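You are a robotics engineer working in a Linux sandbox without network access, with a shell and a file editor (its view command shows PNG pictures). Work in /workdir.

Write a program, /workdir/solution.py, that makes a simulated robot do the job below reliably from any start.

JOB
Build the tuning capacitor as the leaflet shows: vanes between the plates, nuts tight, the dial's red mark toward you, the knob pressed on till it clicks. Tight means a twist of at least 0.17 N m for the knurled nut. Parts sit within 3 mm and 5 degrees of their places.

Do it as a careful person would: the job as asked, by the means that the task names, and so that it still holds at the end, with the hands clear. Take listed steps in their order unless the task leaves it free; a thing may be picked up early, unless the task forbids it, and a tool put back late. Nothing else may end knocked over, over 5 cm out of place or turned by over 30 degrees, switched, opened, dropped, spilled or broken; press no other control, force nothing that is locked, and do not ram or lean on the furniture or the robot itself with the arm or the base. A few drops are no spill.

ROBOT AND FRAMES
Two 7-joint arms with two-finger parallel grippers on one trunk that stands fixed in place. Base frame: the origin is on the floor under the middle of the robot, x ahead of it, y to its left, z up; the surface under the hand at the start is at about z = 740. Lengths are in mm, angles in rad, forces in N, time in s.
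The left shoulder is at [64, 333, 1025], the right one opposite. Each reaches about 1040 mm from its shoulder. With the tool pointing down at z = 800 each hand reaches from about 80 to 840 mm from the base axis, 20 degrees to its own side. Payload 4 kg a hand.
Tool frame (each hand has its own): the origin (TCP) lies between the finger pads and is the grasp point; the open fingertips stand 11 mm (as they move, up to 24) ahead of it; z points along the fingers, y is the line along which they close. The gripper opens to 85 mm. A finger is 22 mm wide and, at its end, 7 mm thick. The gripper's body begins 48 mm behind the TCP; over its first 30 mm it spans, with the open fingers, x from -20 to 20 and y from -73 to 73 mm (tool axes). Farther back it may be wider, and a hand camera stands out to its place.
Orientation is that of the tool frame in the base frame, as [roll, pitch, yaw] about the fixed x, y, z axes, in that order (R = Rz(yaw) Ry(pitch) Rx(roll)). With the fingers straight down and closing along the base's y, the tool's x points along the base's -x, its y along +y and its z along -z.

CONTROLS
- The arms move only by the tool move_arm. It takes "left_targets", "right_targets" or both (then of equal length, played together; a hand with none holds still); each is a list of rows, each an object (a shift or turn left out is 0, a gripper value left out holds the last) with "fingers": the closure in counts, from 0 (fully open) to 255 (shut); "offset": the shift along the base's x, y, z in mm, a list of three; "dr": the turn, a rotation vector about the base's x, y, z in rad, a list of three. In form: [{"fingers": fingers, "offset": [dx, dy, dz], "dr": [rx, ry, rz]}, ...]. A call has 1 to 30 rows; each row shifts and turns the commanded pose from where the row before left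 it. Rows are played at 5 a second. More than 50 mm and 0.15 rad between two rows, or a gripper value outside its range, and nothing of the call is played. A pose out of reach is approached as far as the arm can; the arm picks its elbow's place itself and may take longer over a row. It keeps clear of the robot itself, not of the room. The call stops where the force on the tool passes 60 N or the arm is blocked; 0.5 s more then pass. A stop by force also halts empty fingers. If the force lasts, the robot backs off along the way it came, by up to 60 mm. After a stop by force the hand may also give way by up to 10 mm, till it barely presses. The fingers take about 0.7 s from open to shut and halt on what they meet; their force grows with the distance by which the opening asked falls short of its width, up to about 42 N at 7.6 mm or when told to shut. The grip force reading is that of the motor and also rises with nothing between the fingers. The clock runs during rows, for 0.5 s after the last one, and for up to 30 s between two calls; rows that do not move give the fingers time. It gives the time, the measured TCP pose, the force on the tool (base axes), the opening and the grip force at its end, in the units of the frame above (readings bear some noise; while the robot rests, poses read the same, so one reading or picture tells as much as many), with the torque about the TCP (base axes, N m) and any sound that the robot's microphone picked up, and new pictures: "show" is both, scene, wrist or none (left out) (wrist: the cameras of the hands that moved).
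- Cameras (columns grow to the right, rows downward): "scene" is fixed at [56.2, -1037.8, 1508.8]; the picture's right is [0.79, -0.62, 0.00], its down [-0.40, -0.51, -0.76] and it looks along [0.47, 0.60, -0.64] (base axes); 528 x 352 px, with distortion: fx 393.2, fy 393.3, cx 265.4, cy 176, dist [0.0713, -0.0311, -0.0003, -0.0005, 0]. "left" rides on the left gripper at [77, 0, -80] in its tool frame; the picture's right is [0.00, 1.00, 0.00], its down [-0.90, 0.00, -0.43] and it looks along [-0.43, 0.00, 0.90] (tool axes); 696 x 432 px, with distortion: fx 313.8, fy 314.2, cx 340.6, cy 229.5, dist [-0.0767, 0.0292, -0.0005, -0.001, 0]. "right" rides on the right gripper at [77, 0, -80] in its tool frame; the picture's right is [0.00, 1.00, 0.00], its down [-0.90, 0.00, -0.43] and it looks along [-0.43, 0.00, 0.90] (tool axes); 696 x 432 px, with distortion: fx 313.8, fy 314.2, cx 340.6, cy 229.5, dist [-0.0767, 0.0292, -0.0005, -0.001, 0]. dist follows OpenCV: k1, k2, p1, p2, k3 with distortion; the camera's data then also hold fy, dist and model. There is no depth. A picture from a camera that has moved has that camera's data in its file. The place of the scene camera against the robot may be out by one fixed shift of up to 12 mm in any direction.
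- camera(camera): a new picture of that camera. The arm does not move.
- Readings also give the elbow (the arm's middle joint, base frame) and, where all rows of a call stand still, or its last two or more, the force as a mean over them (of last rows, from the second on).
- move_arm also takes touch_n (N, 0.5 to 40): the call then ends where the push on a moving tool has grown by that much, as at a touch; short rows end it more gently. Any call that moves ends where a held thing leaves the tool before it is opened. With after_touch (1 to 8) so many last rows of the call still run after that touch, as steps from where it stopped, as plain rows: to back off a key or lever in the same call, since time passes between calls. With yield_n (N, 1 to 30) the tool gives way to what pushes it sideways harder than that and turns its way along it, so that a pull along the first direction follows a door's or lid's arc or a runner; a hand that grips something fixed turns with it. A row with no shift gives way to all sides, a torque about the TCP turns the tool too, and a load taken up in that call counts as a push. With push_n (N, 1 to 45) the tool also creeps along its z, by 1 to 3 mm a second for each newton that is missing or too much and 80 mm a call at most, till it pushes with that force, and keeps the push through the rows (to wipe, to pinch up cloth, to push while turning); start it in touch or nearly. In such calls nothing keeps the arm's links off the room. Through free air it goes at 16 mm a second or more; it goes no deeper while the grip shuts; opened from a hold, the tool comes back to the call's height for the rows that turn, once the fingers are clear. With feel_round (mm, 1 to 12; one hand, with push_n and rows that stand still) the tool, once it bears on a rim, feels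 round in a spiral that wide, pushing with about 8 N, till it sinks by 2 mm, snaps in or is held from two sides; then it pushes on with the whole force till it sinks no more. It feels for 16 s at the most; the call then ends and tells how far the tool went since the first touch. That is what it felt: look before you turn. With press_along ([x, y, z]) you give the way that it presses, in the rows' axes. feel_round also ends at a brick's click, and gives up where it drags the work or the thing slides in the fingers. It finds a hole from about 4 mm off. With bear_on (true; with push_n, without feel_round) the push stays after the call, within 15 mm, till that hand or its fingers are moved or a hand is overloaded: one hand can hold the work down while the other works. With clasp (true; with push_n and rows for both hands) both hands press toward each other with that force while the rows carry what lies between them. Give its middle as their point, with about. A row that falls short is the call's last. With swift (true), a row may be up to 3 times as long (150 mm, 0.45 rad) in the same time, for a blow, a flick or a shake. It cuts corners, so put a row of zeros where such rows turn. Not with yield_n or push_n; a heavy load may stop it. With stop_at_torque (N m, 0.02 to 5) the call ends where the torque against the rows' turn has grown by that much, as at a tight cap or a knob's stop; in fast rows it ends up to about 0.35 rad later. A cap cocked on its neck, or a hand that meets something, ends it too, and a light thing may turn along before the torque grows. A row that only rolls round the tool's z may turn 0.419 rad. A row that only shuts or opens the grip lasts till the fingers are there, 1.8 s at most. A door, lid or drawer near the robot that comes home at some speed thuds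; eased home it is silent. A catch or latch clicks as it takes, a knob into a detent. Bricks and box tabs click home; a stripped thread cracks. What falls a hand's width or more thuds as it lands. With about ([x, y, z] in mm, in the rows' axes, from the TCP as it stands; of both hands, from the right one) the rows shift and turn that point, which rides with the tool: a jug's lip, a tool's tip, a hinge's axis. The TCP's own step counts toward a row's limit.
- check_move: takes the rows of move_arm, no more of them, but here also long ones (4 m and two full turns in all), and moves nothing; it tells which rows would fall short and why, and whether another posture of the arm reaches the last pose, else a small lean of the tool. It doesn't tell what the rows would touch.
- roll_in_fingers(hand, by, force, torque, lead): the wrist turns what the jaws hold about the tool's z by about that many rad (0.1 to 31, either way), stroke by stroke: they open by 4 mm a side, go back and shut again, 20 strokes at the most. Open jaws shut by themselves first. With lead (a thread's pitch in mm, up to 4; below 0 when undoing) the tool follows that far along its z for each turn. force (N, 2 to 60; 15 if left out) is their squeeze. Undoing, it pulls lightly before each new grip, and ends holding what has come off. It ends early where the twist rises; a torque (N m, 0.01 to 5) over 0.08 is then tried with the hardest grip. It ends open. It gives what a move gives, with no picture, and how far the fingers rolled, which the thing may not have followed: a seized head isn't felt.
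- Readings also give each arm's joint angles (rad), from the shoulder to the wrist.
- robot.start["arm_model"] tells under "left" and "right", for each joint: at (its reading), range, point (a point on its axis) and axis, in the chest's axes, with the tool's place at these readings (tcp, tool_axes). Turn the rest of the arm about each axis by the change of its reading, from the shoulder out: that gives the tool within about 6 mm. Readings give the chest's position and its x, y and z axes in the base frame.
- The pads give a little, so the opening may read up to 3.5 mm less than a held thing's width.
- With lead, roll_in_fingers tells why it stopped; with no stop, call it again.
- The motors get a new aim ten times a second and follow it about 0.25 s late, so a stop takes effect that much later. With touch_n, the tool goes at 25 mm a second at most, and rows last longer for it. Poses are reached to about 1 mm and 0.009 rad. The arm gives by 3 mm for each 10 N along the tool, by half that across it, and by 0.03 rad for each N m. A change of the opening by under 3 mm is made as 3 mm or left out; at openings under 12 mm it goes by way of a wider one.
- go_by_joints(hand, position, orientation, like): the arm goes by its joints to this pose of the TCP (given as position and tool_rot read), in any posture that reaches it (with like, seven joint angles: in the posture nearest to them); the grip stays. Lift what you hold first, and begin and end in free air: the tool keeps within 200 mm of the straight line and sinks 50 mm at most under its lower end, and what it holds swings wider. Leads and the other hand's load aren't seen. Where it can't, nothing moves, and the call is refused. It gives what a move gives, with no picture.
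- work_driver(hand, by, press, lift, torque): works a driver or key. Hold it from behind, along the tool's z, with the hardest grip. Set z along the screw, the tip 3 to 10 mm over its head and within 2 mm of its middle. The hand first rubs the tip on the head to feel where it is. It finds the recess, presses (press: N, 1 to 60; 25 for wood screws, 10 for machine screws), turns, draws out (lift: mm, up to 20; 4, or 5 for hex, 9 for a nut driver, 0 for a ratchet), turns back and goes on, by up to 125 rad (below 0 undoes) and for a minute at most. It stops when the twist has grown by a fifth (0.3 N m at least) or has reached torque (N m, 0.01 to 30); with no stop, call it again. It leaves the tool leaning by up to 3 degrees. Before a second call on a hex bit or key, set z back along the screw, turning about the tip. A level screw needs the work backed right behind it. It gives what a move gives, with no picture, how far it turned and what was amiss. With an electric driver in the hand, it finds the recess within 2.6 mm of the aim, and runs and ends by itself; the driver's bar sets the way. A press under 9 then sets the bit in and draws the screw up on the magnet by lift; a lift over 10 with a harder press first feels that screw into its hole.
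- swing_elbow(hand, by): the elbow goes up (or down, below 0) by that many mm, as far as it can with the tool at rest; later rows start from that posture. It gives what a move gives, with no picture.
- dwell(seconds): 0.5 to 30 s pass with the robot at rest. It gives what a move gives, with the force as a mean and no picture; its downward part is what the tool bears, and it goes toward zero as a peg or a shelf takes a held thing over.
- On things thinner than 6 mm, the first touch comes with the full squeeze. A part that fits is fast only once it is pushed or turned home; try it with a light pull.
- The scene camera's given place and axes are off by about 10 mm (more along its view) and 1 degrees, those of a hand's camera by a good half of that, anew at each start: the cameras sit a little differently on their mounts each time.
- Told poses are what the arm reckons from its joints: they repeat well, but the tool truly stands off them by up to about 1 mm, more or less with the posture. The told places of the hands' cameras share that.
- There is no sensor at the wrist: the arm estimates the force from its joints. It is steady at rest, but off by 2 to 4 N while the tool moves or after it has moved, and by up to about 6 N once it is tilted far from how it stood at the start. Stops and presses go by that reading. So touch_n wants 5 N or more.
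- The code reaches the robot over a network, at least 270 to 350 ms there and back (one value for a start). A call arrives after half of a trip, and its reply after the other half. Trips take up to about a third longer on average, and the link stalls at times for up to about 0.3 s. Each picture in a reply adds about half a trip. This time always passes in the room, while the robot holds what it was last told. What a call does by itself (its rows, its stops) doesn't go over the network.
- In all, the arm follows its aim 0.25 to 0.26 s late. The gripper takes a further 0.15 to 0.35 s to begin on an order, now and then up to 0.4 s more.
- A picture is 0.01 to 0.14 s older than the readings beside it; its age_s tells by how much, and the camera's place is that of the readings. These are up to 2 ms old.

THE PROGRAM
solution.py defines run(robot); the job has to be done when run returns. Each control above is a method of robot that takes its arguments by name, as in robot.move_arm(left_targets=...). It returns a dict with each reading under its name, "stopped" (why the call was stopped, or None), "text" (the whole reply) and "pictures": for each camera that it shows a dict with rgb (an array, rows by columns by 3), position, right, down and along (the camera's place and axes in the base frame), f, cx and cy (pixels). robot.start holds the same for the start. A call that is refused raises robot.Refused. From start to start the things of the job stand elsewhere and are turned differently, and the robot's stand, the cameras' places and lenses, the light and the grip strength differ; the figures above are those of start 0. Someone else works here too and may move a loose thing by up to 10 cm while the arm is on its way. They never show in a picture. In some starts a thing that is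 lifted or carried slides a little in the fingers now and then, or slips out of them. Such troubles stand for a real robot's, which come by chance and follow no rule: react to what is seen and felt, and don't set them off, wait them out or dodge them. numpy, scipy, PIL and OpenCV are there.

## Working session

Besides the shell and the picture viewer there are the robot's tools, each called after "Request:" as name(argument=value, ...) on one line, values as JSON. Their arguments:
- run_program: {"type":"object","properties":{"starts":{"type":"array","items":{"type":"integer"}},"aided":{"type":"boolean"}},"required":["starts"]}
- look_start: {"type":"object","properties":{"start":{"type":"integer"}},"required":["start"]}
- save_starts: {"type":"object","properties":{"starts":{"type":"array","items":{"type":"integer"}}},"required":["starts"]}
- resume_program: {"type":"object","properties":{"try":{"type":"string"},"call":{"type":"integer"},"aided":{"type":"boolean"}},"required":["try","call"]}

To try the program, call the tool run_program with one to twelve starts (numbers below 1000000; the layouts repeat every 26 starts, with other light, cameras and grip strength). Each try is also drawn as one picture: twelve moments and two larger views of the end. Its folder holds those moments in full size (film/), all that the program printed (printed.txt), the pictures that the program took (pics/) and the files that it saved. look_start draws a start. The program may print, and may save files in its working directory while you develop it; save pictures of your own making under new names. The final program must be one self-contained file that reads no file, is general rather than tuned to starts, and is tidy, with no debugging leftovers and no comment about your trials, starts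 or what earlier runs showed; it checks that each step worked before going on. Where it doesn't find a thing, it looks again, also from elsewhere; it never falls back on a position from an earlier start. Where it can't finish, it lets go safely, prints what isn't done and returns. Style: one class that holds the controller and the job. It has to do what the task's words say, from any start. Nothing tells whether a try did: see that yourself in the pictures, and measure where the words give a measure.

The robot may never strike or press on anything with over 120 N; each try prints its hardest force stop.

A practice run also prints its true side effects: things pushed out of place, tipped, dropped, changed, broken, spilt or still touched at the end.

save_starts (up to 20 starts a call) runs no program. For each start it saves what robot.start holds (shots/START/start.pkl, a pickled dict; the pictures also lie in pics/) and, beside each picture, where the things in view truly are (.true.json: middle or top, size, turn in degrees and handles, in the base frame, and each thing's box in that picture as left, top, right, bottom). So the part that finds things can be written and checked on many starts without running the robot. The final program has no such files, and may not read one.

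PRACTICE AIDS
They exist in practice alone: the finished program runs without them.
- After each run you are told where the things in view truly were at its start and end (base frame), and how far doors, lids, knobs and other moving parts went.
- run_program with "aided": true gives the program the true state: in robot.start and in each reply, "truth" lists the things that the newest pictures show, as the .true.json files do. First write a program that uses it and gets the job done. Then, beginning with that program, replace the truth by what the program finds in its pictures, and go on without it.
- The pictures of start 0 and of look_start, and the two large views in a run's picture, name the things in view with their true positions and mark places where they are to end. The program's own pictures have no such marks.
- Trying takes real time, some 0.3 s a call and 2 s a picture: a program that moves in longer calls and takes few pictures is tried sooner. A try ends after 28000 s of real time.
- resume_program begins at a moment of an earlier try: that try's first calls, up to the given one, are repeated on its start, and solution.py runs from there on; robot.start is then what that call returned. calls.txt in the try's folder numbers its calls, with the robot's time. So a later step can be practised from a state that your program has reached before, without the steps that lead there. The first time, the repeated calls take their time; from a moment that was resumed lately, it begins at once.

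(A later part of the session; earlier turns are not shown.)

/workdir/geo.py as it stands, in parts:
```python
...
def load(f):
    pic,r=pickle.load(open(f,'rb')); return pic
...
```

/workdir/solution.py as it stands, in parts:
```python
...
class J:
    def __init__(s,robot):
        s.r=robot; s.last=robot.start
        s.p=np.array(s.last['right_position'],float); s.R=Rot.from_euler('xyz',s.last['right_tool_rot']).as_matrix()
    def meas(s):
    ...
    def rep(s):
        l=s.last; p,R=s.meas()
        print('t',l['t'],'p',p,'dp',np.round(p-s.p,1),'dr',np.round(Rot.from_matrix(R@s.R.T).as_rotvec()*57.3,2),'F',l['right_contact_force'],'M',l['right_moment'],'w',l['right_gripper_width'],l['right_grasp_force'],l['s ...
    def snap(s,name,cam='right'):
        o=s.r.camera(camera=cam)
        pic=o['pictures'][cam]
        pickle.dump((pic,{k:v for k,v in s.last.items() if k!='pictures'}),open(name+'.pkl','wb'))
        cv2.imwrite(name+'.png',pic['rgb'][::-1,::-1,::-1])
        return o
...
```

View /workdir/tmp/a.png

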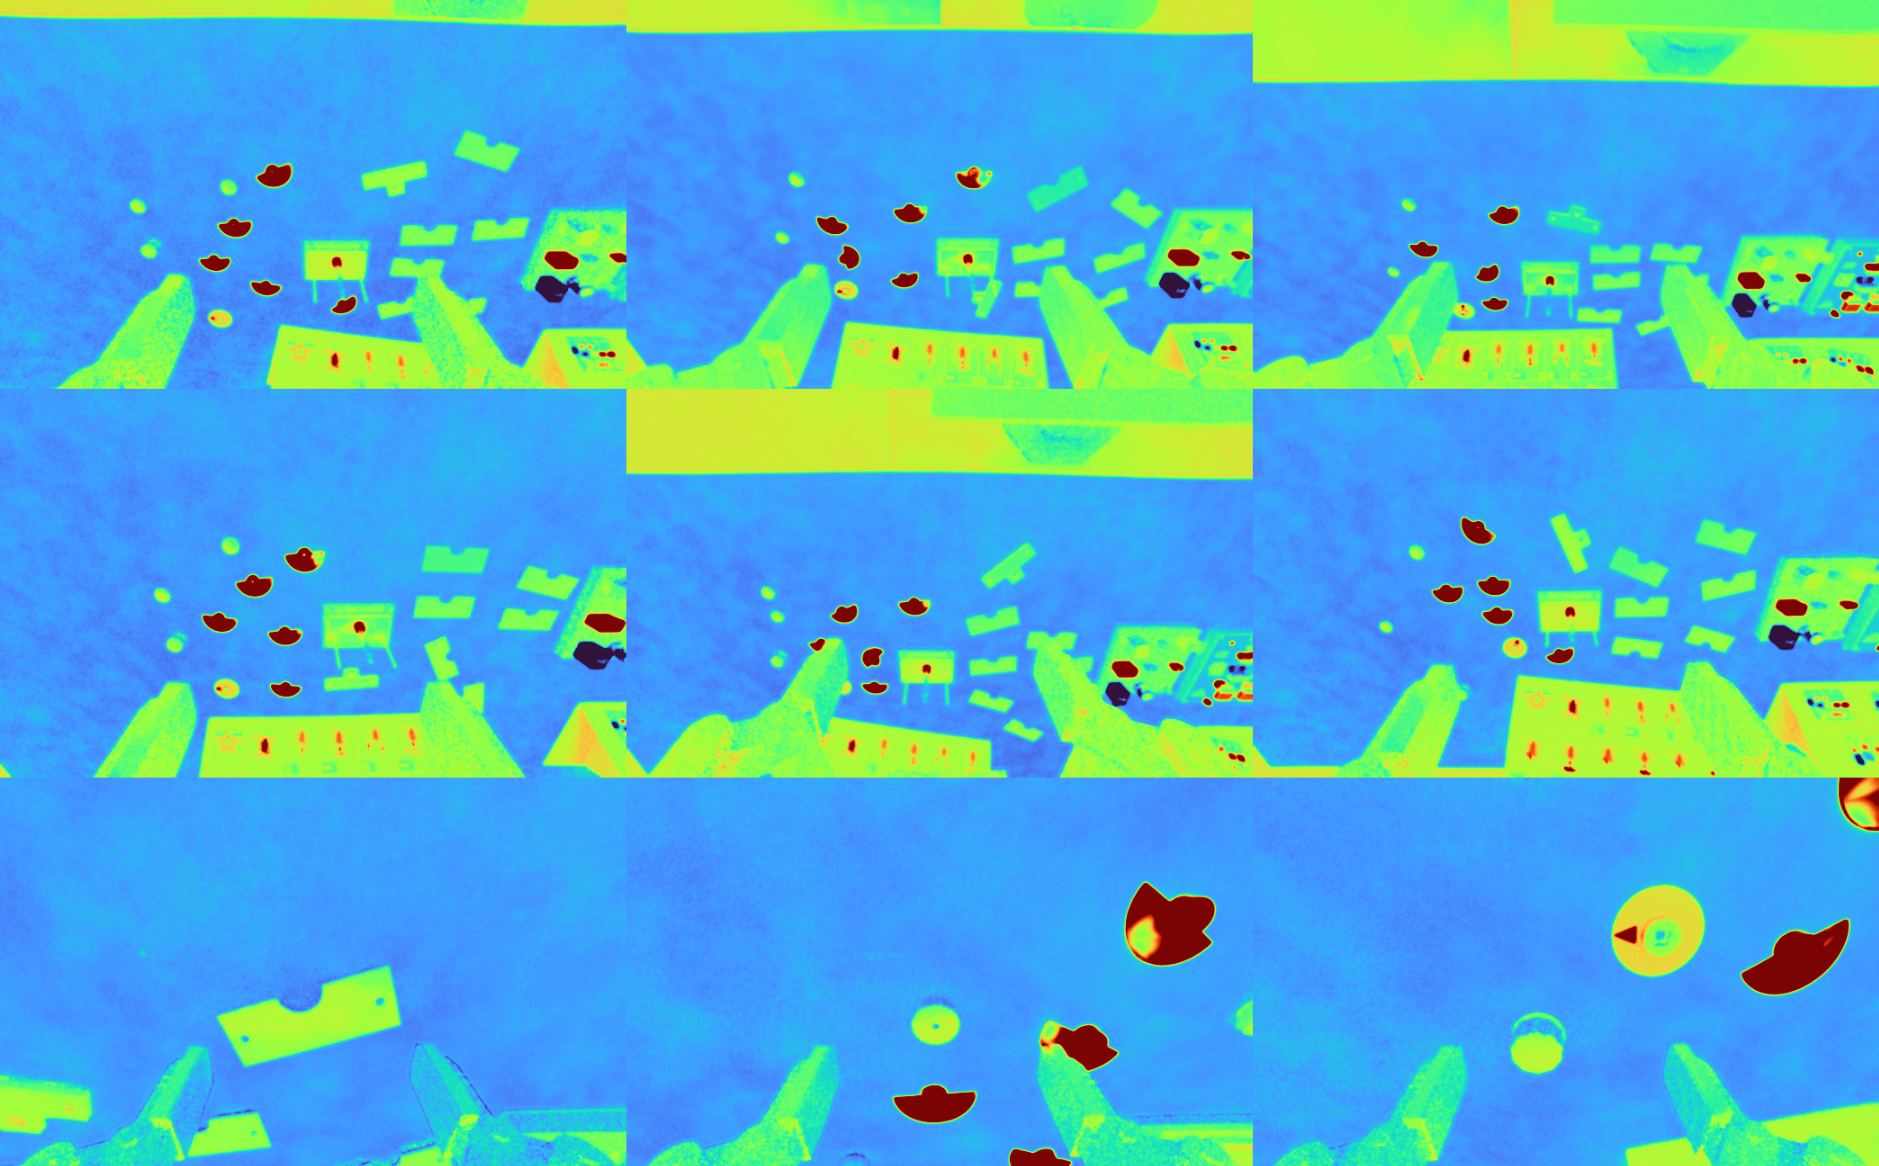

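View /workdir/tmp/b.png

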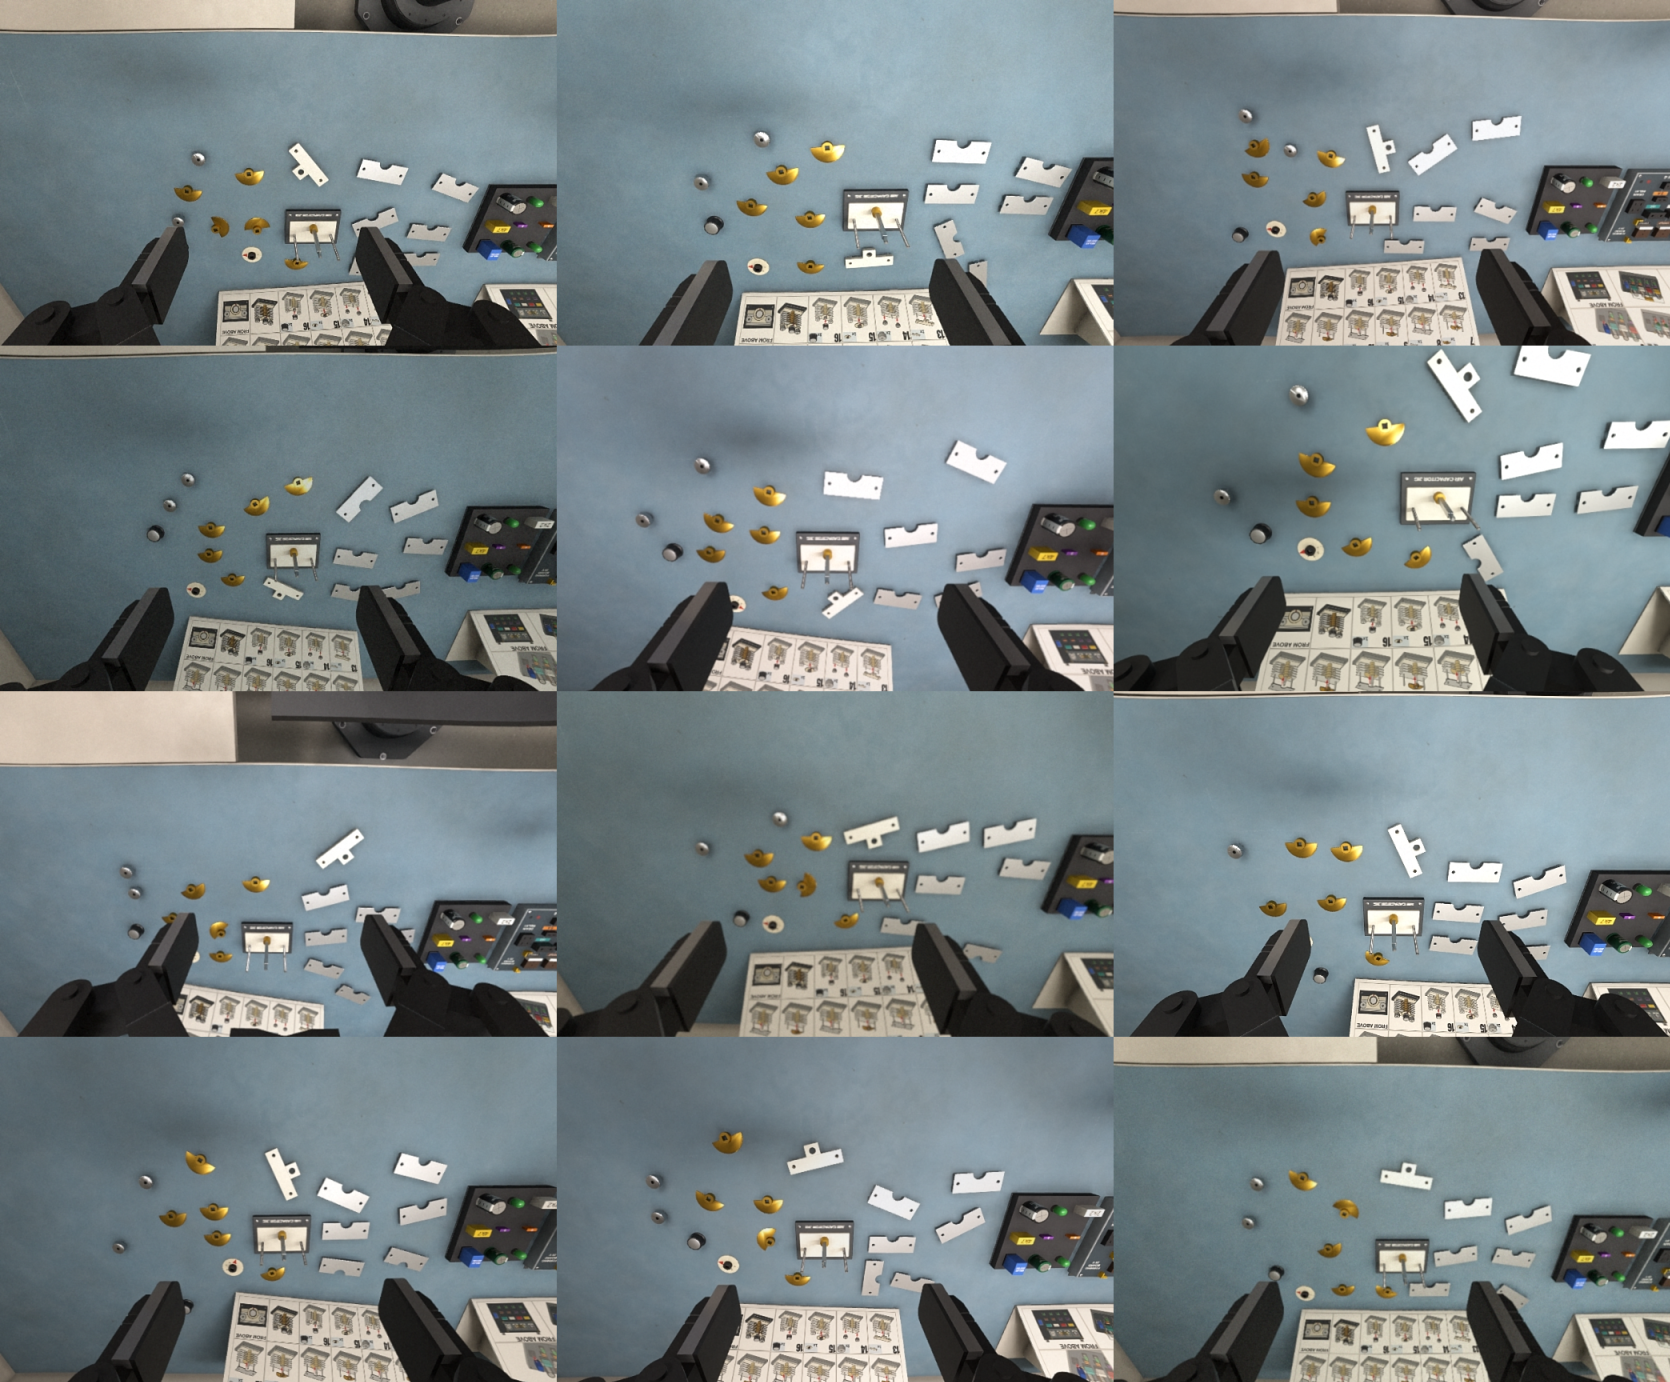

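```bash
cd /workdir; cat > stats2.py <<'E'
import json,glob,numpy as np
for s in range(26):
    th={}
    for f in glob.glob(f'shots/{s}/pics/*.true.json'):
        for t in json.load(open(f))['things']: th[(t['name'],tuple(t['centre']))]=t
    o=[]
    for t in th.values():
        x,y=t['centre'][:2]; D=np.hypot(x-60,y+330)
        if D>690: o.append('%s D%.0f az%.0f yaw%.0f'%(t['name'].split()[1],D,np.degrees(np.arctan2(y+330,x-60)),t['yaw']))
    print(s,o)
E
python3 stats2.py
```

```text
0 ['knob D755 az-37 yaw20']
1 ['dial D717 az-31 yaw6']
2 []
3 ['dial D752 az-28 yaw-8']
4 ['dial D696 az-21 yaw-27', 'nut D759 az-35 yaw82', 'knob D797 az-27 yaw84']
5 ['dial D704 az-29 yaw-25', 'knob D723 az-35 yaw77']
6 ['dial D709 az-31 yaw12', 'knob D730 az-37 yaw80']
7 ['dial D718 az-28 yaw24', 'knob D731 az-33 yaw85']
8 ['dial D717 az-30 yaw135', 'nut D797 az-36 yaw102']
9 ['dial D719 az-29 yaw-6', 'knob D735 az-34 yaw32']
10 ['dial D696 az-28 yaw-90', 'knob D748 az-34 yaw87']
11 []
12 []
13 ['dial D717 az-29 yaw0']
14 ['knob D716 az-36 yaw108']
15 ['dial D706 az-31 yaw-3']
16 ['vane D700 az-22 yaw148', 'dial D722 az-30 yaw-1', 'knob D774 az-35 yaw68']
17 []
18 ['dial D725 az-27 yaw141']
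19 ['dial D700 az-30 yaw19', 'knob D713 az-36 yaw-124']
20 ['plate D710 az6 yaw-120']
21 ['plate D708 az9 yaw76', 'dial D715 az-29 yaw-10', 'knob D732 az-34 yaw-178']
22 ['nut D750 az-38 yaw114', 'knob D711 az-29 yaw109']
23 ['nut D718 az-41 yaw62', 'knob D791 az-27 yaw112']
24 []
25 ['vane D695 az-14 yaw-117', 'vane D720 az-22 yaw-82', 'plate D699 az10 yaw57', 'dial D768 az-28 yaw-14', 'knob D741 az-34 yaw122']
```

```bash
cd /workdir; mkdir -p src; cat > src/00_head.py <<'E'
"""Builds the tuning capacitor on its jig with the right arm and its hand camera.

Lengths are in mm, angles in rad, poses are 4x4 matrices.  A part's frame has its origin on its
underside and, once the part is fitted, the axes of the jig: x away from the robot, z up.
"""
from types import SimpleNamespace

import cv2
import numpy as np
from scipy.optimize import least_squares
from scipy.spatial.transform import Rotation

# A shape is a stack of layers (bottom, top, solids, cut-outs).  Each solid or cut-out is a
# rounded box (x, y, half length, half width, corner radius), so (x, y, 0, 0, r) is a disc.
SHAPES = {
    "plate": [(8, 9, [(0, 0, 18, 45, 0)], [(-18, 0, 0, 0, 12), (0, 37, 0, 0, 3), (0, -37, 0, 0, 3)])],
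    "vane": [(0, 1.2, [(0, 0, 0, 0, 27)], [(-20, 0, 20, 40, 0), (0, 0, 3.8, 3.8, 0)]),
             (0, 9, [(0, 0, 0, 0, 9)], [(0, 0, 3.8, 3.8, 0)])],
    "bridge": [(6, 11, [(1, 0, 11, 46, 0), (-18, 0, 11, 12, 0)],
                [(-18, 0, 0, 0, 5.5), (0, 37, 0, 0, 3), (0, -37, 0, 0, 3)])],
    "nut": [(6, 16, [(0, 0, 0, 0, 12)], [(0, 0, 0, 0, 2.6)])],
    "dial": [(0, 2, [(0, 0, 0, 0, 22)], [(0, 0, 3.8, 3.8, 0)]),
             (2, 9, [(0, 0, 0, 0, 9)], [(0, 0, 3.8, 3.8, 0)])],
    "knob": [(0, 3, [(0, 0, 0, 0, 14)], []), (3, 17, [(0, 0, 0, 0, 12)], []),
             (17, 18, [(0, 0, 0, 0, 10.5)], [])],
    "jig": [(0, 10, [(6, 0, 39, 54, 1)], []), (10, 16, [(12, 0, 25, 46, 1)], []),
            (16, 28.5, [(0, 0, 0, 0, 8)], []),
            (16, 91, [(18, 37, 0, 0, 2.5), (18, -37, 0, 0, 2.5)], []),
            (28.5, 90, [(0, 0, 3.5, 3.5, 0)], []), (90, 103, [(0, 0, 0, 0, 3.2)], [])],
}
DOWN = np.diag([-1.0, 1.0, -1.0])


E
cat > src/10_geom.py <<'E'
    # ------------------------------------------------------------------ geometry

    @staticmethod
    def pose(position=(0, 0, 0), turn=(0, 0, 0)):
        """The pose with this position and this rotation vector."""
        matrix = np.eye(4)
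        matrix[:3, :3] = cv2.Rodrigues(np.array(turn, float))[0]
        matrix[:3, 3] = position
        return matrix

    @staticmethod
    def apply(pose, points):
        return np.asarray(points, float) @ pose[:3, :3].T + pose[:3, 3]

    @staticmethod
    def heading(pose):
        return np.arctan2(-pose[0, 1], pose[1, 1])

    @staticmethod
    def distance(solids, cuts, points):
        """Signed distance of points from a layer's outline, negative within the material."""
        def nearest(boxes):
            best = np.full(points.shape[:-1], np.inf)
            for x, y, half_x, half_y, radius in boxes:
                dx, dy = abs(points[..., 0] - x) - half_x, abs(points[..., 1] - y) - half_y
                outside = np.hypot(np.maximum(dx, 0), np.maximum(dy, 0))
                best = np.minimum(best, outside + np.minimum(np.maximum(dx, dy), 0) - radius)
            return best
        return np.maximum(nearest(solids), -nearest(cuts))

    def outline(self, solids, cuts):
        """Evenly spaced points round a layer, their outward normals, and which belong to cut-outs."""
        rows = []
        for sign, boxes in ((1, solids), (-1, cuts)):
            for x, y, half_x, half_y, radius in boxes:
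                if half_x == 0:
                    angles = np.linspace(0, 2 * np.pi, max(20, int(4 * radius)), endpoint=False)
                    rows += [(x + radius * np.cos(a), y + radius * np.sin(a),
                              sign * np.cos(a), sign * np.sin(a), sign < 0) for a in angles]
                    continue
                for side in (-1, 1):
                    for t in np.linspace(1.2 - half_y, half_y - 1.2, max(5, int(half_y))):
                        rows.append((x + side * (half_x + radius), y + t, sign * side, 0, sign < 0))
                    for t in np.linspace(1.2 - half_x, half_x - 1.2, max(5, int(half_x))):
                        rows.append((x + t, y + side * (half_y + radius), 0, sign * side, sign < 0))
        rows = np.array(rows, float)
        points, normals = rows[:, :2], rows[:, 2:4]
        keep = ((self.distance(solids, cuts, points + 0.6 * normals) > 0.5)
                & (self.distance(solids, cuts, points - 0.6 * normals) < -0.5))
        return points[keep], normals[keep], rows[keep, 4] > 0

    @staticmethod
    def tip_length(opening):
        """How far the fingertips stand ahead of the TCP at this opening."""
        return float(np.interp(opening, (0, 18, 35, 52, 70, 85), (24.2, 24.2, 23.2, 20.9, 16.6, 11)))

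    def gripper_boxes(self, opening):
        """The fingers, their links and the palm as boxes (low corner, high corner) in the tool frame."""
        tip, half = self.tip_length(opening), opening / 2
        finger = [(11, half, half + 7, 0, 6), (11, half, half + 13, 6, 37), (14, half, half + 30, 37, 50),
                  (18, half - 4, min(half + 39, 73), 50, 66), (20, 0, min(half + 54, 73), 66, 100)]
        boxes = []
        for half_x, inner, outer, low, high in finger:
            boxes.append(((-half_x, inner, tip - high), (half_x, outer, tip - low)))
            boxes.append(((-half_x, -outer, tip - high), (half_x, -inner, tip - low)))
        return np.array(boxes, float)

E
cat > src/20_vision.py <<'E'
    # ------------------------------------------------------------------ pictures

    def make_view(self, picture, opening):
        """A picture with the tool's pose and its colour relative to the blue bench."""
        rgb = picture["rgb"].astype(np.float32)
        logs = np.log(cv2.GaussianBlur(rgb, (0, 0), 0.7) + 6)
        warmth = logs[..., 0] - logs[..., 2]
        lit = logs[..., 1] > np.percentile(logs[..., 1], 30)
        warmth -= np.percentile(warmth[lit], 15) + 0.015
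        bench = np.median(logs[..., 1][lit & (abs(warmth) < 0.05)])
        return SimpleNamespace(
            rgb=rgb, warmth=warmth, light=logs[..., 1] - bench, red=logs[..., 0] - logs[..., 1],
            tool=self.camera_pose(picture) @ np.linalg.inv(self.told_mount), opening=opening,
            focal=np.array([picture["f"], picture.get("fy", picture["f"])]),
            centre=np.array([picture["cx"], picture["cy"]]), dist=picture.get("dist", np.zeros(5)))

    @staticmethod
    def camera_pose(picture):
        u, _, v = np.linalg.svd(np.column_stack([picture["right"], picture["down"], picture["along"]]))
        pose = np.eye(4)
        pose[:3, :3], pose[:3, 3] = u @ v, picture["position"]
        return pose

    def project(self, view, points, mount=None):
        """The pixels of points given in the base frame."""
        camera = view.tool @ (self.mount if mount is None else mount)
        local = (points - camera[:3, 3]) @ camera[:3, :3]
        x, y = (np.clip(local[..., i] / np.maximum(local[..., 2], 1), -1.6, 1.6) for i in (0, 1))
        k1, k2, p1, p2, k3 = view.dist
        r2 = x * x + y * y
        gain = 1 + r2 * (k1 + r2 * (k2 + r2 * k3))
        return view.centre + view.focal * np.stack([x * gain + 2 * p1 * x * y + p2 * (r2 + 2 * x * x),
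                                                    y * gain + 2 * p2 * x * y + p1 * (r2 + 2 * y * y)], -1)

    @staticmethod
    def sample(image, pixels):
        """The image at a two-dimensional array of pixels."""
        return cv2.remap(image, pixels.astype(np.float32), None, cv2.INTER_CUBIC, borderMode=cv2.BORDER_REPLICATE)

    def in_sight(self, view, points, margin):
        """Which points lie within the picture and not behind the fingers."""
        pixels = self.project(view, points)
        height, width = view.warmth.shape
        seen = (pixels.min(-1) > 5) & (pixels[..., 0] < width - 6) & (pixels[..., 1] < height - 6)
        eye = self.mount[:3, 3]
        rays = self.apply(np.linalg.inv(view.tool), points) - eye + 1e-9
        for low, high in self.gripper_boxes(view.opening):
            a, b = (low - margin - eye) / rays, (high + margin - eye) / rays
            enter, leave = np.minimum(a, b).max(-1), np.maximum(a, b).min(-1)
            seen &= (enter > leave) | (enter > 1) | (leave < 0)
        return seen

    def behind(self, view, points, kind, pose, margin=0.0):
        """Which points are hidden from the camera by a shape at this pose."""
        inverse = np.linalg.inv(pose)
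        eye, local = self.apply(inverse @ view.tool, self.mount[:3, 3]), self.apply(inverse, points)
        hidden = np.zeros(len(points), bool)
        for bottom, top, solids, cuts in SHAPES[kind]:
            below = np.flatnonzero(local[:, 2] < top - 0.5)
            start = local[below]
            low = np.maximum(start[:, 2] + 0.4, bottom)
            heights = low[:, None] + (top - low)[:, None] * np.linspace(0, 1, 2 + int((top - bottom) / 2))
            share = (heights - start[:, 2:]) / (eye[2] - start[:, 2:])
            path = start[:, None] + share[..., None] * (eye - start)[:, None]
            slack = np.minimum(margin, 0.15 * (heights - start[:, 2:]) - 0.3)
            hidden[below] |= (self.distance(solids, [], path) < slack).any(1) if margin > 1 else (
                self.distance(solids, cuts, path) < slack).any(1)
        return hidden

    # ------------------------------------------------------------------ fitting shapes to edges

    def model_edges(self, view, kind, pose, covers=()):
        """Points on the visible edges of a shape, with tangents and normals, in the shape's frame."""
        eye = self.apply(np.linalg.inv(pose) @ view.tool, self.mount[:3, 3])
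        rows = []
        for (bottom, top, solids, _), (points, normals, cut) in zip(SHAPES[kind], self.outlines[kind]):
            tangents = normals[:, ::-1] * (-1, 1)
            flat = np.zeros((len(points), 1))
            rim = np.hstack([points, flat + top, tangents, flat, normals, flat])
            if top - bottom < 12 or kind == "knob":
                rows.append(rim)
            sight = eye[:2] - points
            flank = (sight * normals).sum(1) / (eye[2] - top) * (top - bottom)
            if kind in ("vane", "dial", "knob"):
                foot = rim[(flank > 1.5) & ~cut]
                foot[:, 2] = bottom
                rows.append(foot)
            if top - bottom >= 12:
                for x, y, half_x, half_y, radius in solids:
                    towards = (eye[:2] - (x, y)) / np.linalg.norm(eye[:2] - (x, y))
                    for side in (-1, 1):
                        out = side * np.array([-towards[1], towards[0]])
                        edge = (x, y) + np.sign(out) * (half_x, half_y) + radius * out
                        rows.append([(*edge, z, 0, 0, 1, *out, 0) for z in np.arange(bottom + 2, top - 2, 2.0)])
        rows = np.vstack(rows)
        points = self.apply(pose, rows[:, :3])
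        seen = self.in_sight(view, points, 1.0) & ~self.behind(view, points, kind, pose, 1.0)
        for other, place in covers:
            seen &= ~self.behind(view, points, other, place, 2.5)
        return rows[seen]

    def edge_pixels(self, view, pose, rows):
        """The pixels of model edge points and the edges' outward normals in the picture."""
        pixels, ahead, out = (self.project(view, self.apply(pose, rows[:, :3] + step))
                              for step in (0, 0.1 * rows[:, 3:6], 0.1 * rows[:, 6:]))
        normals = (ahead - pixels)[:, ::-1] * (1, -1)
        normals *= np.sign((normals * (out - pixels)).sum(1))[:, None]
        return pixels, normals / (np.linalg.norm(normals, axis=1)[:, None] + 1e-12)

    def find_edges(self, view, pose, rows, reach):
        """Searches across each model edge for the picture's edge, up to reach pixels either way."""
        pixels, normals = self.edge_pixels(view, pose, rows)
        steps = np.arange(-reach - 2, reach + 2.1, 0.5)
        across = pixels[:, None] + steps[:, None] * normals[:, None]
        along = (normals[:, ::-1] * (1, -1))[:, None]
        profile = sum(self.sample(view.rgb, across + k * along) for k in (-1, 0, 1)) / 3
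        slope = cv2.filter2D(profile, -1, np.array([[-1, -4, -5, 0, 5, 4, 1]]) / 16.0)
        strength = np.linalg.norm(slope, axis=2)[:, 3:-3]
        steps, middle = steps[4:-4], strength[:, 1:-1]
        peaks = (middle >= strength[:, :-2]) & (middle > strength[:, 2:])
        best = (np.sqrt(middle) * peaks * np.exp(-0.5 * (steps / reach) ** 2)).argmax(1)
        index = np.arange(len(rows))
        before, peak, after = (strength[index, best + k] for k in (0, 1, 2))
        shift = steps[best] + 0.25 * (after - before) / np.maximum(2 * peak - before - after, 1e-6)
        weight = peaks[index, best] * np.clip((peak - 3) / 12, 0, 1)
        return SimpleNamespace(view=view, points=rows[:, :3], normals=normals, weight=weight,
                               pixels=pixels + np.clip(shift, -reach, reach)[:, None] * normals)

    def edge_errors(self, edges, pose, mount=None):
        pixels = self.project(edges.view, self.apply(pose, edges.points), mount)
        return ((pixels - edges.pixels) * edges.normals).sum(1)

    def solve(self, errors, spread, start, scale):
        """Robust Gauss-Newton fit of errors (pixels, weights), each unknown held near zero by its spread."""
        spread, values = np.array(spread, float), np.array(start, float)
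        free = np.flatnonzero(spread > 0)
        for _ in range(5):
            error, weight = errors(values)
            jacobian = np.array([(errors(values + 1e-4 * np.eye(len(values))[i])[0] - error) / 1e-4 for i in free])
            weighted = jacobian * weight / (1 + (error / scale) ** 2)
            prior = 1 / spread[free] ** 2
            values[free] -= np.linalg.solve(weighted @ jacobian.T + np.diag(prior),
                                            weighted @ error + prior * values[free])
        return values

    def fit(self, view, kind, guess, spread, covers=(), reaches=(6, 4, 2.5, 2)):
        """Fits a shape to a picture.  Gives its pose and the share of its edges that were found there."""
        def placed(values):
            return guess @ self.pose(values[:3], values[3:])

        values = np.zeros(6)
        for reach in reaches:
            rows = self.model_edges(view, kind, placed(values), covers)
            if len(rows) < 15:
                return guess, 0.0
            edges = self.find_edges(view, placed(values), rows, reach)
            values = self.solve(lambda v: (self.edge_errors(edges, placed(v)), edges.weight),
                                spread, values, reach / 4)
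        close = abs(self.edge_errors(edges, placed(values))) < 0.8
        return placed(values), float(np.mean(close & (edges.weight > 0.15)))

E
cat > build.py <<'E'
import glob,sys,os
# build.py [dev-tail]  -> solution.py ; always writes core.py for offline use
fs=sorted(glob.glob('src/[0-9]*.py'))
txt=''
for f in fs:
    t=open(f).read()
    if f.endswith('10_geom.py') and not os.path.exists('src/05_init.py'): txt+='class Builder:\n'
    txt+=t
open('core.py','w').write(txt)
if len(sys.argv)>1:
    if sys.argv[1]!='final': txt+='\n\n'+''.join(open(a).read() for a in sys.argv[1:])
    open('solution.py','w').write(txt)
E
cat > off.py <<'E'
import pickle,numpy as np,cv2,glob,json
from core import *
import core
inv=np.linalg.inv
def mk(start=0,he=None):
    b=Builder.__new__(Builder); st=pickle.load(open(f'shots/{start}/start.pkl','rb'))
    T=np.eye(4); T[:3,:3]=Rotation.from_euler('xyz',st['right_tool_rot']).as_matrix(); T[:3,3]=st['right_position']
    b.told_mount=inv(T)@b.camera_pose(st['pictures']['right']); b.mount=b.told_mount.copy()
    if he is not None: b.mount=b.told_mount@b.pose(he[:3],he[3:])
    b.outlines={k:[b.outline(s,c) for _,_,s,c in L] for k,L in SHAPES.items()}
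    b.bench=740.; b.st=st
    return b
def lv(b,f):
    pic,r=pickle.load(open(f,'rb')); return b.make_view(pic,r['right_gripper_width'])
def draw(b,v,items,sc=4,size=(150,110),ctr=None):
    px=[];ed=[]
    for kind,pose,*cov in items:
        rows=b.model_edges(v,kind,pose,cov[0] if cov else ())
        if len(rows)==0: continue
        px.append(b.edge_pixels(v,pose,rows)[0]); e=b.find_edges(v,pose,rows,2); ed.append(e.pixels[e.weight>.15])
    px=np.vstack(px) if px else np.array([[340,300.]]); ed=np.vstack(ed) if ed else px
    c=(px.min(0)+px.max(0))/2 if ctr is None else np.array(ctr); o=np.round(c-np.array(size)/2)
    M=np.array([[sc,0,-o[0]*sc+(sc-1)/2],[0,sc,-o[1]*sc+(sc-1)/2]])
    im=cv2.warpAffine(((v.rgb/255)**.8*255).astype(np.uint8),M,(int(size[0]*sc),int(size[1]*sc)),flags=cv2.INTER_CUBIC)
    for P,col in((ed,(255,0,255)),(px,(0,255,0))):
        for p in P@M[:,:2].T+M[:,2]: cv2.circle(im,(int(p[0]*8),int(p[1]*8)),8,col,-1,cv2.LINE_AA,3)
    return im[::-1,::-1]
def sheet(ims,nc,f='tmp/a.png'):
    ims=list(ims)
    while len(ims)%nc: ims.append(ims[0]*0)
    cv2.imwrite(f,np.vstack([np.hstack(ims[i:i+nc]) for i in range(0,len(ims),nc)])[...,::-1])
def txt(im,s):
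    im=np.ascontiguousarray(im); cv2.putText(im,s,(3,16),0,.5,(255,255,0),1,cv2.LINE_AA); return im
def pv(T): return np.r_[T[:3,3].round(2),np.degrees(Rotation.from_matrix(T[:3,:3]).as_rotvec()).round(2)]
np.set_printoptions(suppress=True,linewidth=200)
E
cat > t1.py <<'E'
from off import *
b=mk(0,np.load('he0.npy')); A='runs/004_start0/';B='runs/005_start0/';C='runs/006_start0/'
P=lambda x,y,yaw:b.pose((x,y,739.8),(0,0,np.radians(yaw)))
S=[5,5,3,0,0,.2]
ims=[]
for f,k,g in[(B+'j0','jig',P(526,-520,0)),(B+'j6','jig',P(526,-520,0)),(B+'j9','jig',P(526,-520,0)),(A+'vane','vane',P(347,-597,-32)),(A+'dial','dial',P(606,-722,92)),(A+'nut','nut',P(400,-718,0)),(A+'knob','knob',P(665,-781,0)),(A+'bridge','bridge',P(412,-496,170)),(A+'plate','plate',P(353,-306,18))]:
    v=lv(b,f+'.pkl'); T,q=b.fit(v,k,g,S); print(k,pv(T),round(q,2))
    big=k in('jig','plate','bridge')
    ims.append(draw(b,v,[(k,T)],2.5 if big else 5,(240,200) if big else (120,100)))
sheet(ims,3)
E
python3 build.py; time python3 t1.py
```

```text
jig [ 525.75 -520.47  739.47    0.      0.      0.22] 0.77
jig [ 525.74 -519.26  738.07    0.      0.      0.1 ] 0.83
jig [ 526.03 -520.07  739.55    0.      0.     -0.1 ] 0.82
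vane [ 348.16 -597.58  739.81    0.      0.    -32.17] 0.94
dial [ 607.46 -721.44  739.08    0.      0.     92.29] 0.93
nut [ 401.06 -717.63  739.15    0.      0.     -3.65] 0.97
knob [ 662.29 -780.22  743.73    0.      0.      6.26] 0.23
bridge [ 411.5  -495.86  740.34    0.      0.    169.59] 1.0
plate [ 352.87 -306.26  739.93    0.      0.     17.73] 0.99
real	0m0.952s
user	0m0.959s
sys	0m0.113s
```

View /workdir/tmp/a.png

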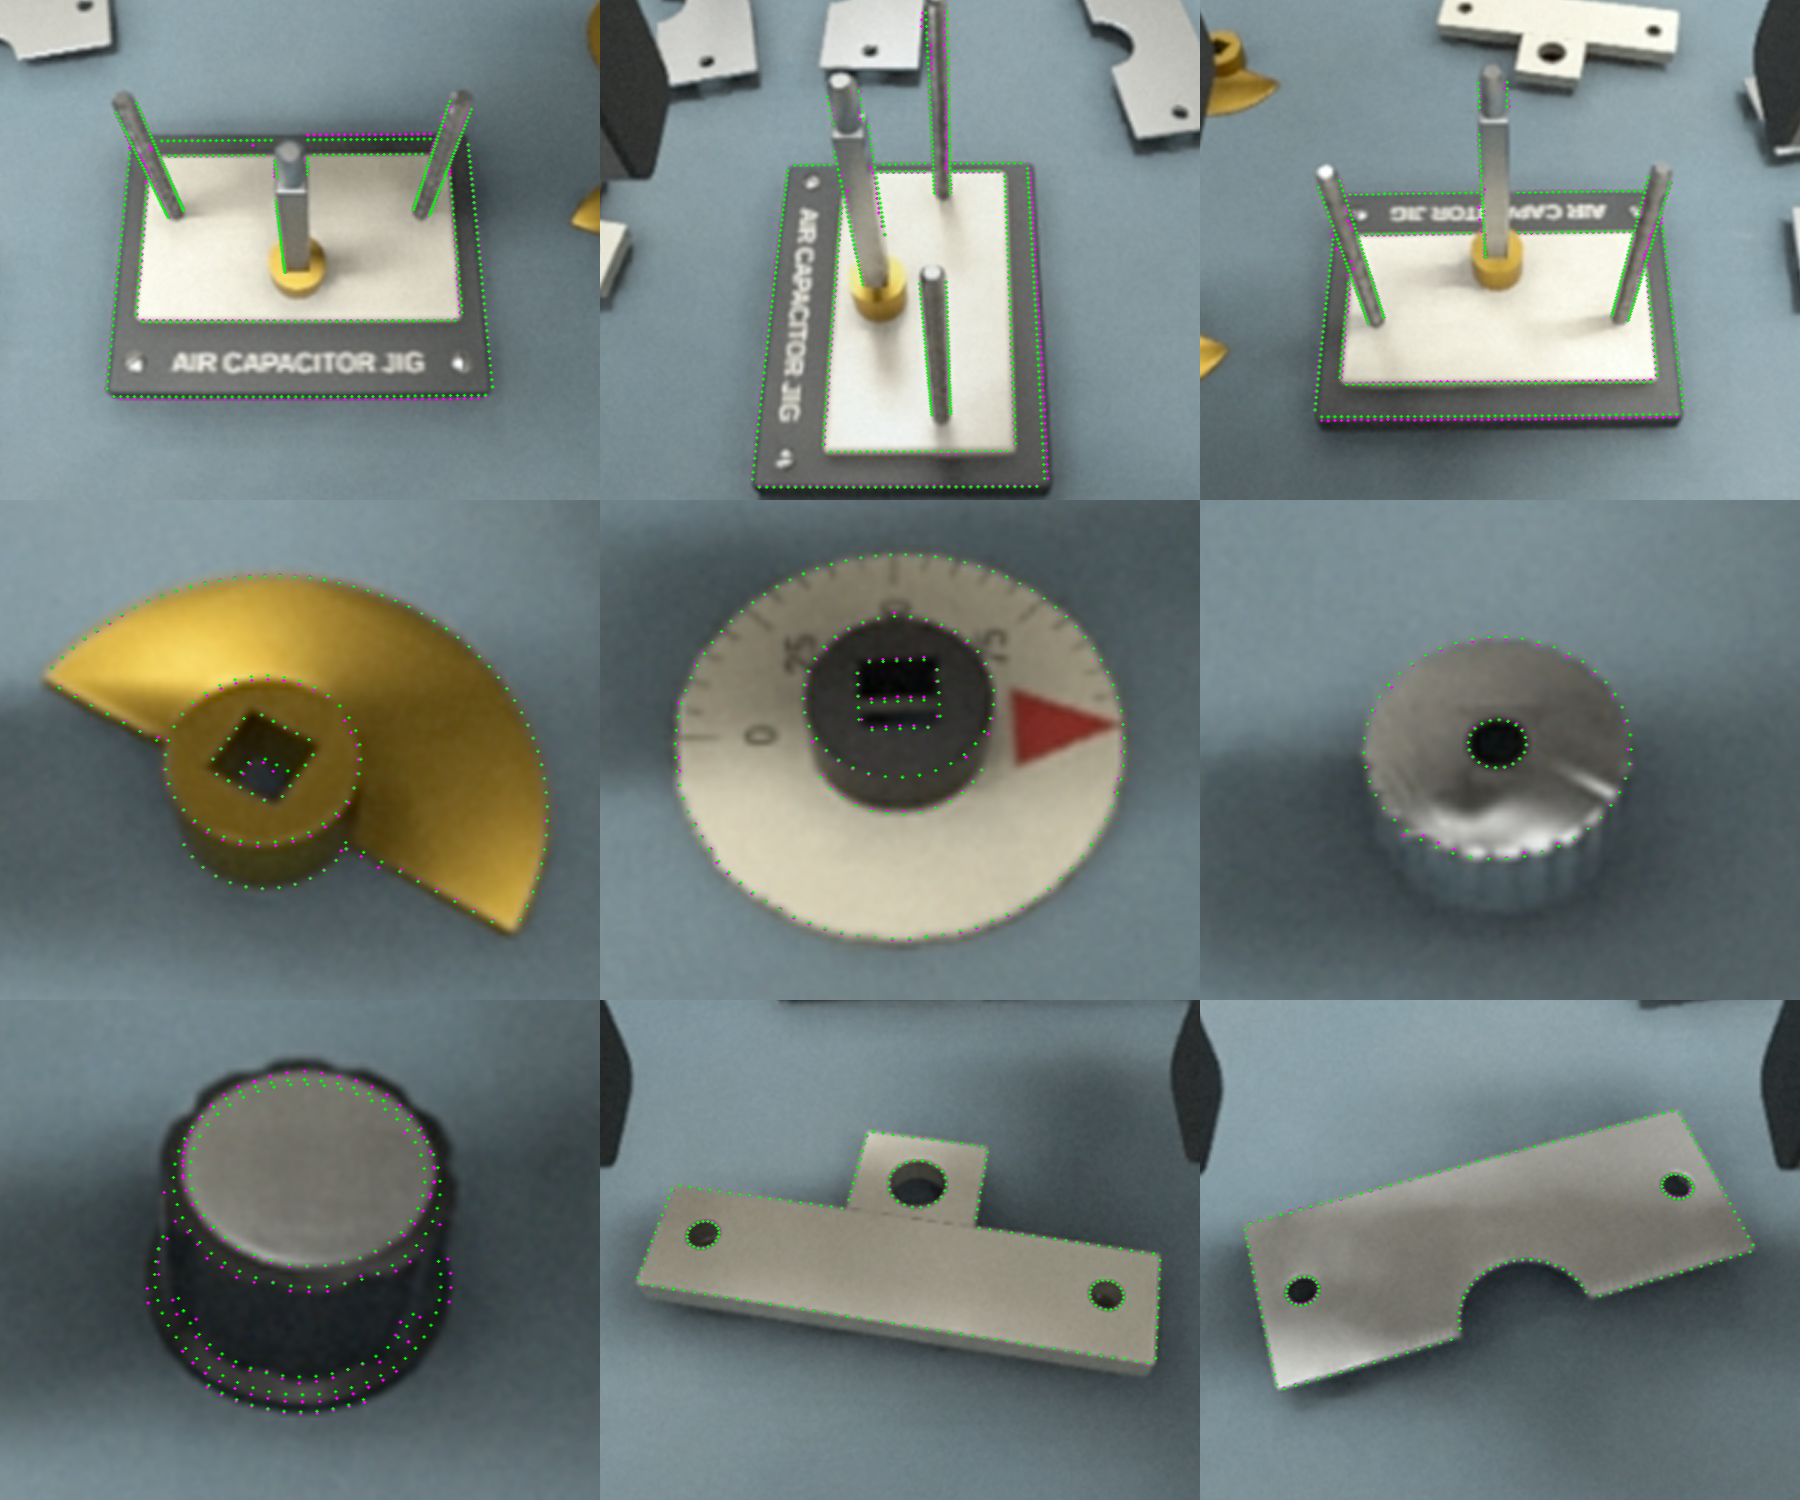

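```bash
cd /workdir; cat > t2.py <<'E'
from off import *
b=mk(0,np.load('he0.npy')); A='runs/004_start0/';B='runs/005_start0/'
P=lambda x,y,yaw:b.pose((x,y,739.75),(0,0,np.radians(yaw)))
def setshape(k,L): SHAPES[k]=L; b.outlines[k]=[b.outline(s,c) for _,_,s,c in L]
def dims(kind,make,p0,views,T0,sp):
    p=np.array(p0,float); T=T0
    for reach in(4,3,2,2):
        setshape(kind,make(p)); E=[]
        for v in views:
            rows=b.model_edges(v,kind,T)
            if len(rows)<20: continue
            e=b.find_edges(v,T,rows,reach); e.rows=rows; E.append(e)
        # numeric derivative of the outline wrt params via sdf / layer heights
        def layer_of(rows,L):
            out=np.zeros(len(rows),int); best=np.full(len(rows),9.)
            for i,(z0,z1,s,c) in enumerate(L):
                d=abs(b.distance(s,c,rows[:,:2]))+np.maximum(0,np.maximum(z0-rows[:,2],rows[:,2]-z1))+(abs(rows[:,2]-z1)>.01)*.01
                out[d<best]=i; best=np.minimum(best,d)
            return out
        L0=make(p)
        for e in E: e.li=layer_of(e.rows,L0); e.d0=np.array([b.distance(L0[i][2],L0[i][3],r[None,:2])[0] for i,r in zip(e.li,e.rows)])
        def res(x):
            L=make(x[:len(p)]); Tn=T@b.pose(np.r_[x[len(p):len(p)+2],0],(0,0,x[len(p)+2])); out=[]
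            for j,e in enumerate(E):
                pts=e.rows[:,:3].copy()
                for i,(z0,z1,s,c) in enumerate(L):
                    m=e.li==i
                    pts[m]-=(b.distance(s,c,pts[m,:2])-e.d0[m])[:,None]*e.rows[m,6:]
                    top=m&(abs(e.rows[:,2]-L0[i][1])<.01); pts[top,2]=z1
                d=x[len(p)+3+3*j:len(p)+6+3*j]
                px=b.project(e.view,b.apply(Tn,pts)+d)
                out+= [((px-e.pixels)*e.normals).sum(1)*np.sqrt(e.weight)*.3,d/.3*.3]
            return np.concatenate(out+[(x[:len(p)]-p0)/np.array(sp)*.3])
        r=least_squares(res,np.r_[p,np.zeros(3+3*len(E))],loss='cauchy',f_scale=.2,max_nfev=15)
        n=len(p); p=r.x[:n]; T=T@b.pose(np.r_[r.x[n:n+2],0],(0,0,r.x[n+2]))
    print(kind,len(E),p.round(2),pv(T)); print(r.x[n+3:].reshape(-1,3).std(0).round(2)); setshape(kind,make(p)); return T
J=[lv(b,f) for f in sorted(glob.glob(B+'j*.pkl'))+glob.glob(A+'base?.pkl')]
JJ=[lv(b,B+f'j{i}.pkl') for i in(0,1,2,4,5,6,8,9,10,11,12,13,14)]+[lv(b,A+f'base{i}.pkl') for i in(0,1,2)]
mkj=lambda p:[(0,p[0],[(p[1],0,p[2],p[3],1)],[]),(p[0],p[4],[(p[5],0,p[6],p[7],1)],[]),(16,28.5,[(0,0,0,0,p[8])],[]),(16,91,[(18,37,0,0,p[9]),(18,-37,0,0,p[9])],[]),(28.5,90,[(0,0,p[10],p[10],0)],[]),(90,103,[(0,0,0,0,p[11])],[])]
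T=dims('jig',mkj,[10,6,39.5,54,16,12,25,46,8,2.5,3.5,3.2],JJ,P(526,-520,0),[2]*12)
allv=J+[lv(b,A+f+'.pkl') for f in('knob','dial','nut','vane','leaf20','leaf21','bridge')]
dims('dial',lambda p:[(0,p[0],[(0,0,0,0,p[1])],[]),(p[0],p[2],[(0,0,0,0,p[3])],[(0,0,p[4],p[4],0)])],[2,22,9,9,3.8],allv,P(607,-721.4,92),[1]*5)
dims('vane',lambda p:[(0,p[0],[(0,0,0,0,p[1])],[(-20+p[5],0,20,40,0)]),(0,p[2],[(0,0,0,0,p[3])],[(0,0,p[4],p[4],0)])],[1.2,27,9,9,3.8,0],allv,b.fit(J[0],'vane',P(533.5,-632.6,-22),[3,3,0,0,0,.1])[0],[1]*6)
Tk=dims('knob',lambda p:[(0,p[0],[(0,0,0,0,p[1])],[]),(p[0],p[2],[(0,0,0,0,p[3])],[]),(p[2],p[4],[(0,0,0,0,p[5])],[])],[2,15,17.5,13.5,18.5,12],allv,P(666,-780.5,0),[1]*6)
ims=[draw(b,lv(b,f+'.pkl'),[('knob',Tk)],6,(100,90)) for f in(A+'knob',A+'leaf21',A+'leaf20')]
sheet(ims,3)
E
time python3 t2.py
```

```text
jig 16 [10.64  7.04 39.68 53.64 15.68 12.08 24.79 45.78  7.78  2.37  3.37  3.  ] [ 525.76 -520.16  739.75    0.      0.      0.06]
[0.14 0.22 0.6 ]
dial 16 [-0.62 22.14  6.34  8.89  3.88] [ 608.69 -723.85  739.75    0.      0.     92.44]
[0.79 0.7  0.37]
vane 20 [ 1.29 26.91  8.79  8.82  3.71  0.04] [ 535.33 -632.75  739.75    0.      0.    -21.97]
[0.15 0.26 0.32]
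knob 14 [ 1.45 15.33 19.2  13.86 19.5  11.53] [ 665.62 -780.13  739.75    0.      0.     -2.1 ]
[0.08 0.16 0.21]
real	0m37.316s
user	0m57.325s
sys	0m0.328s
```

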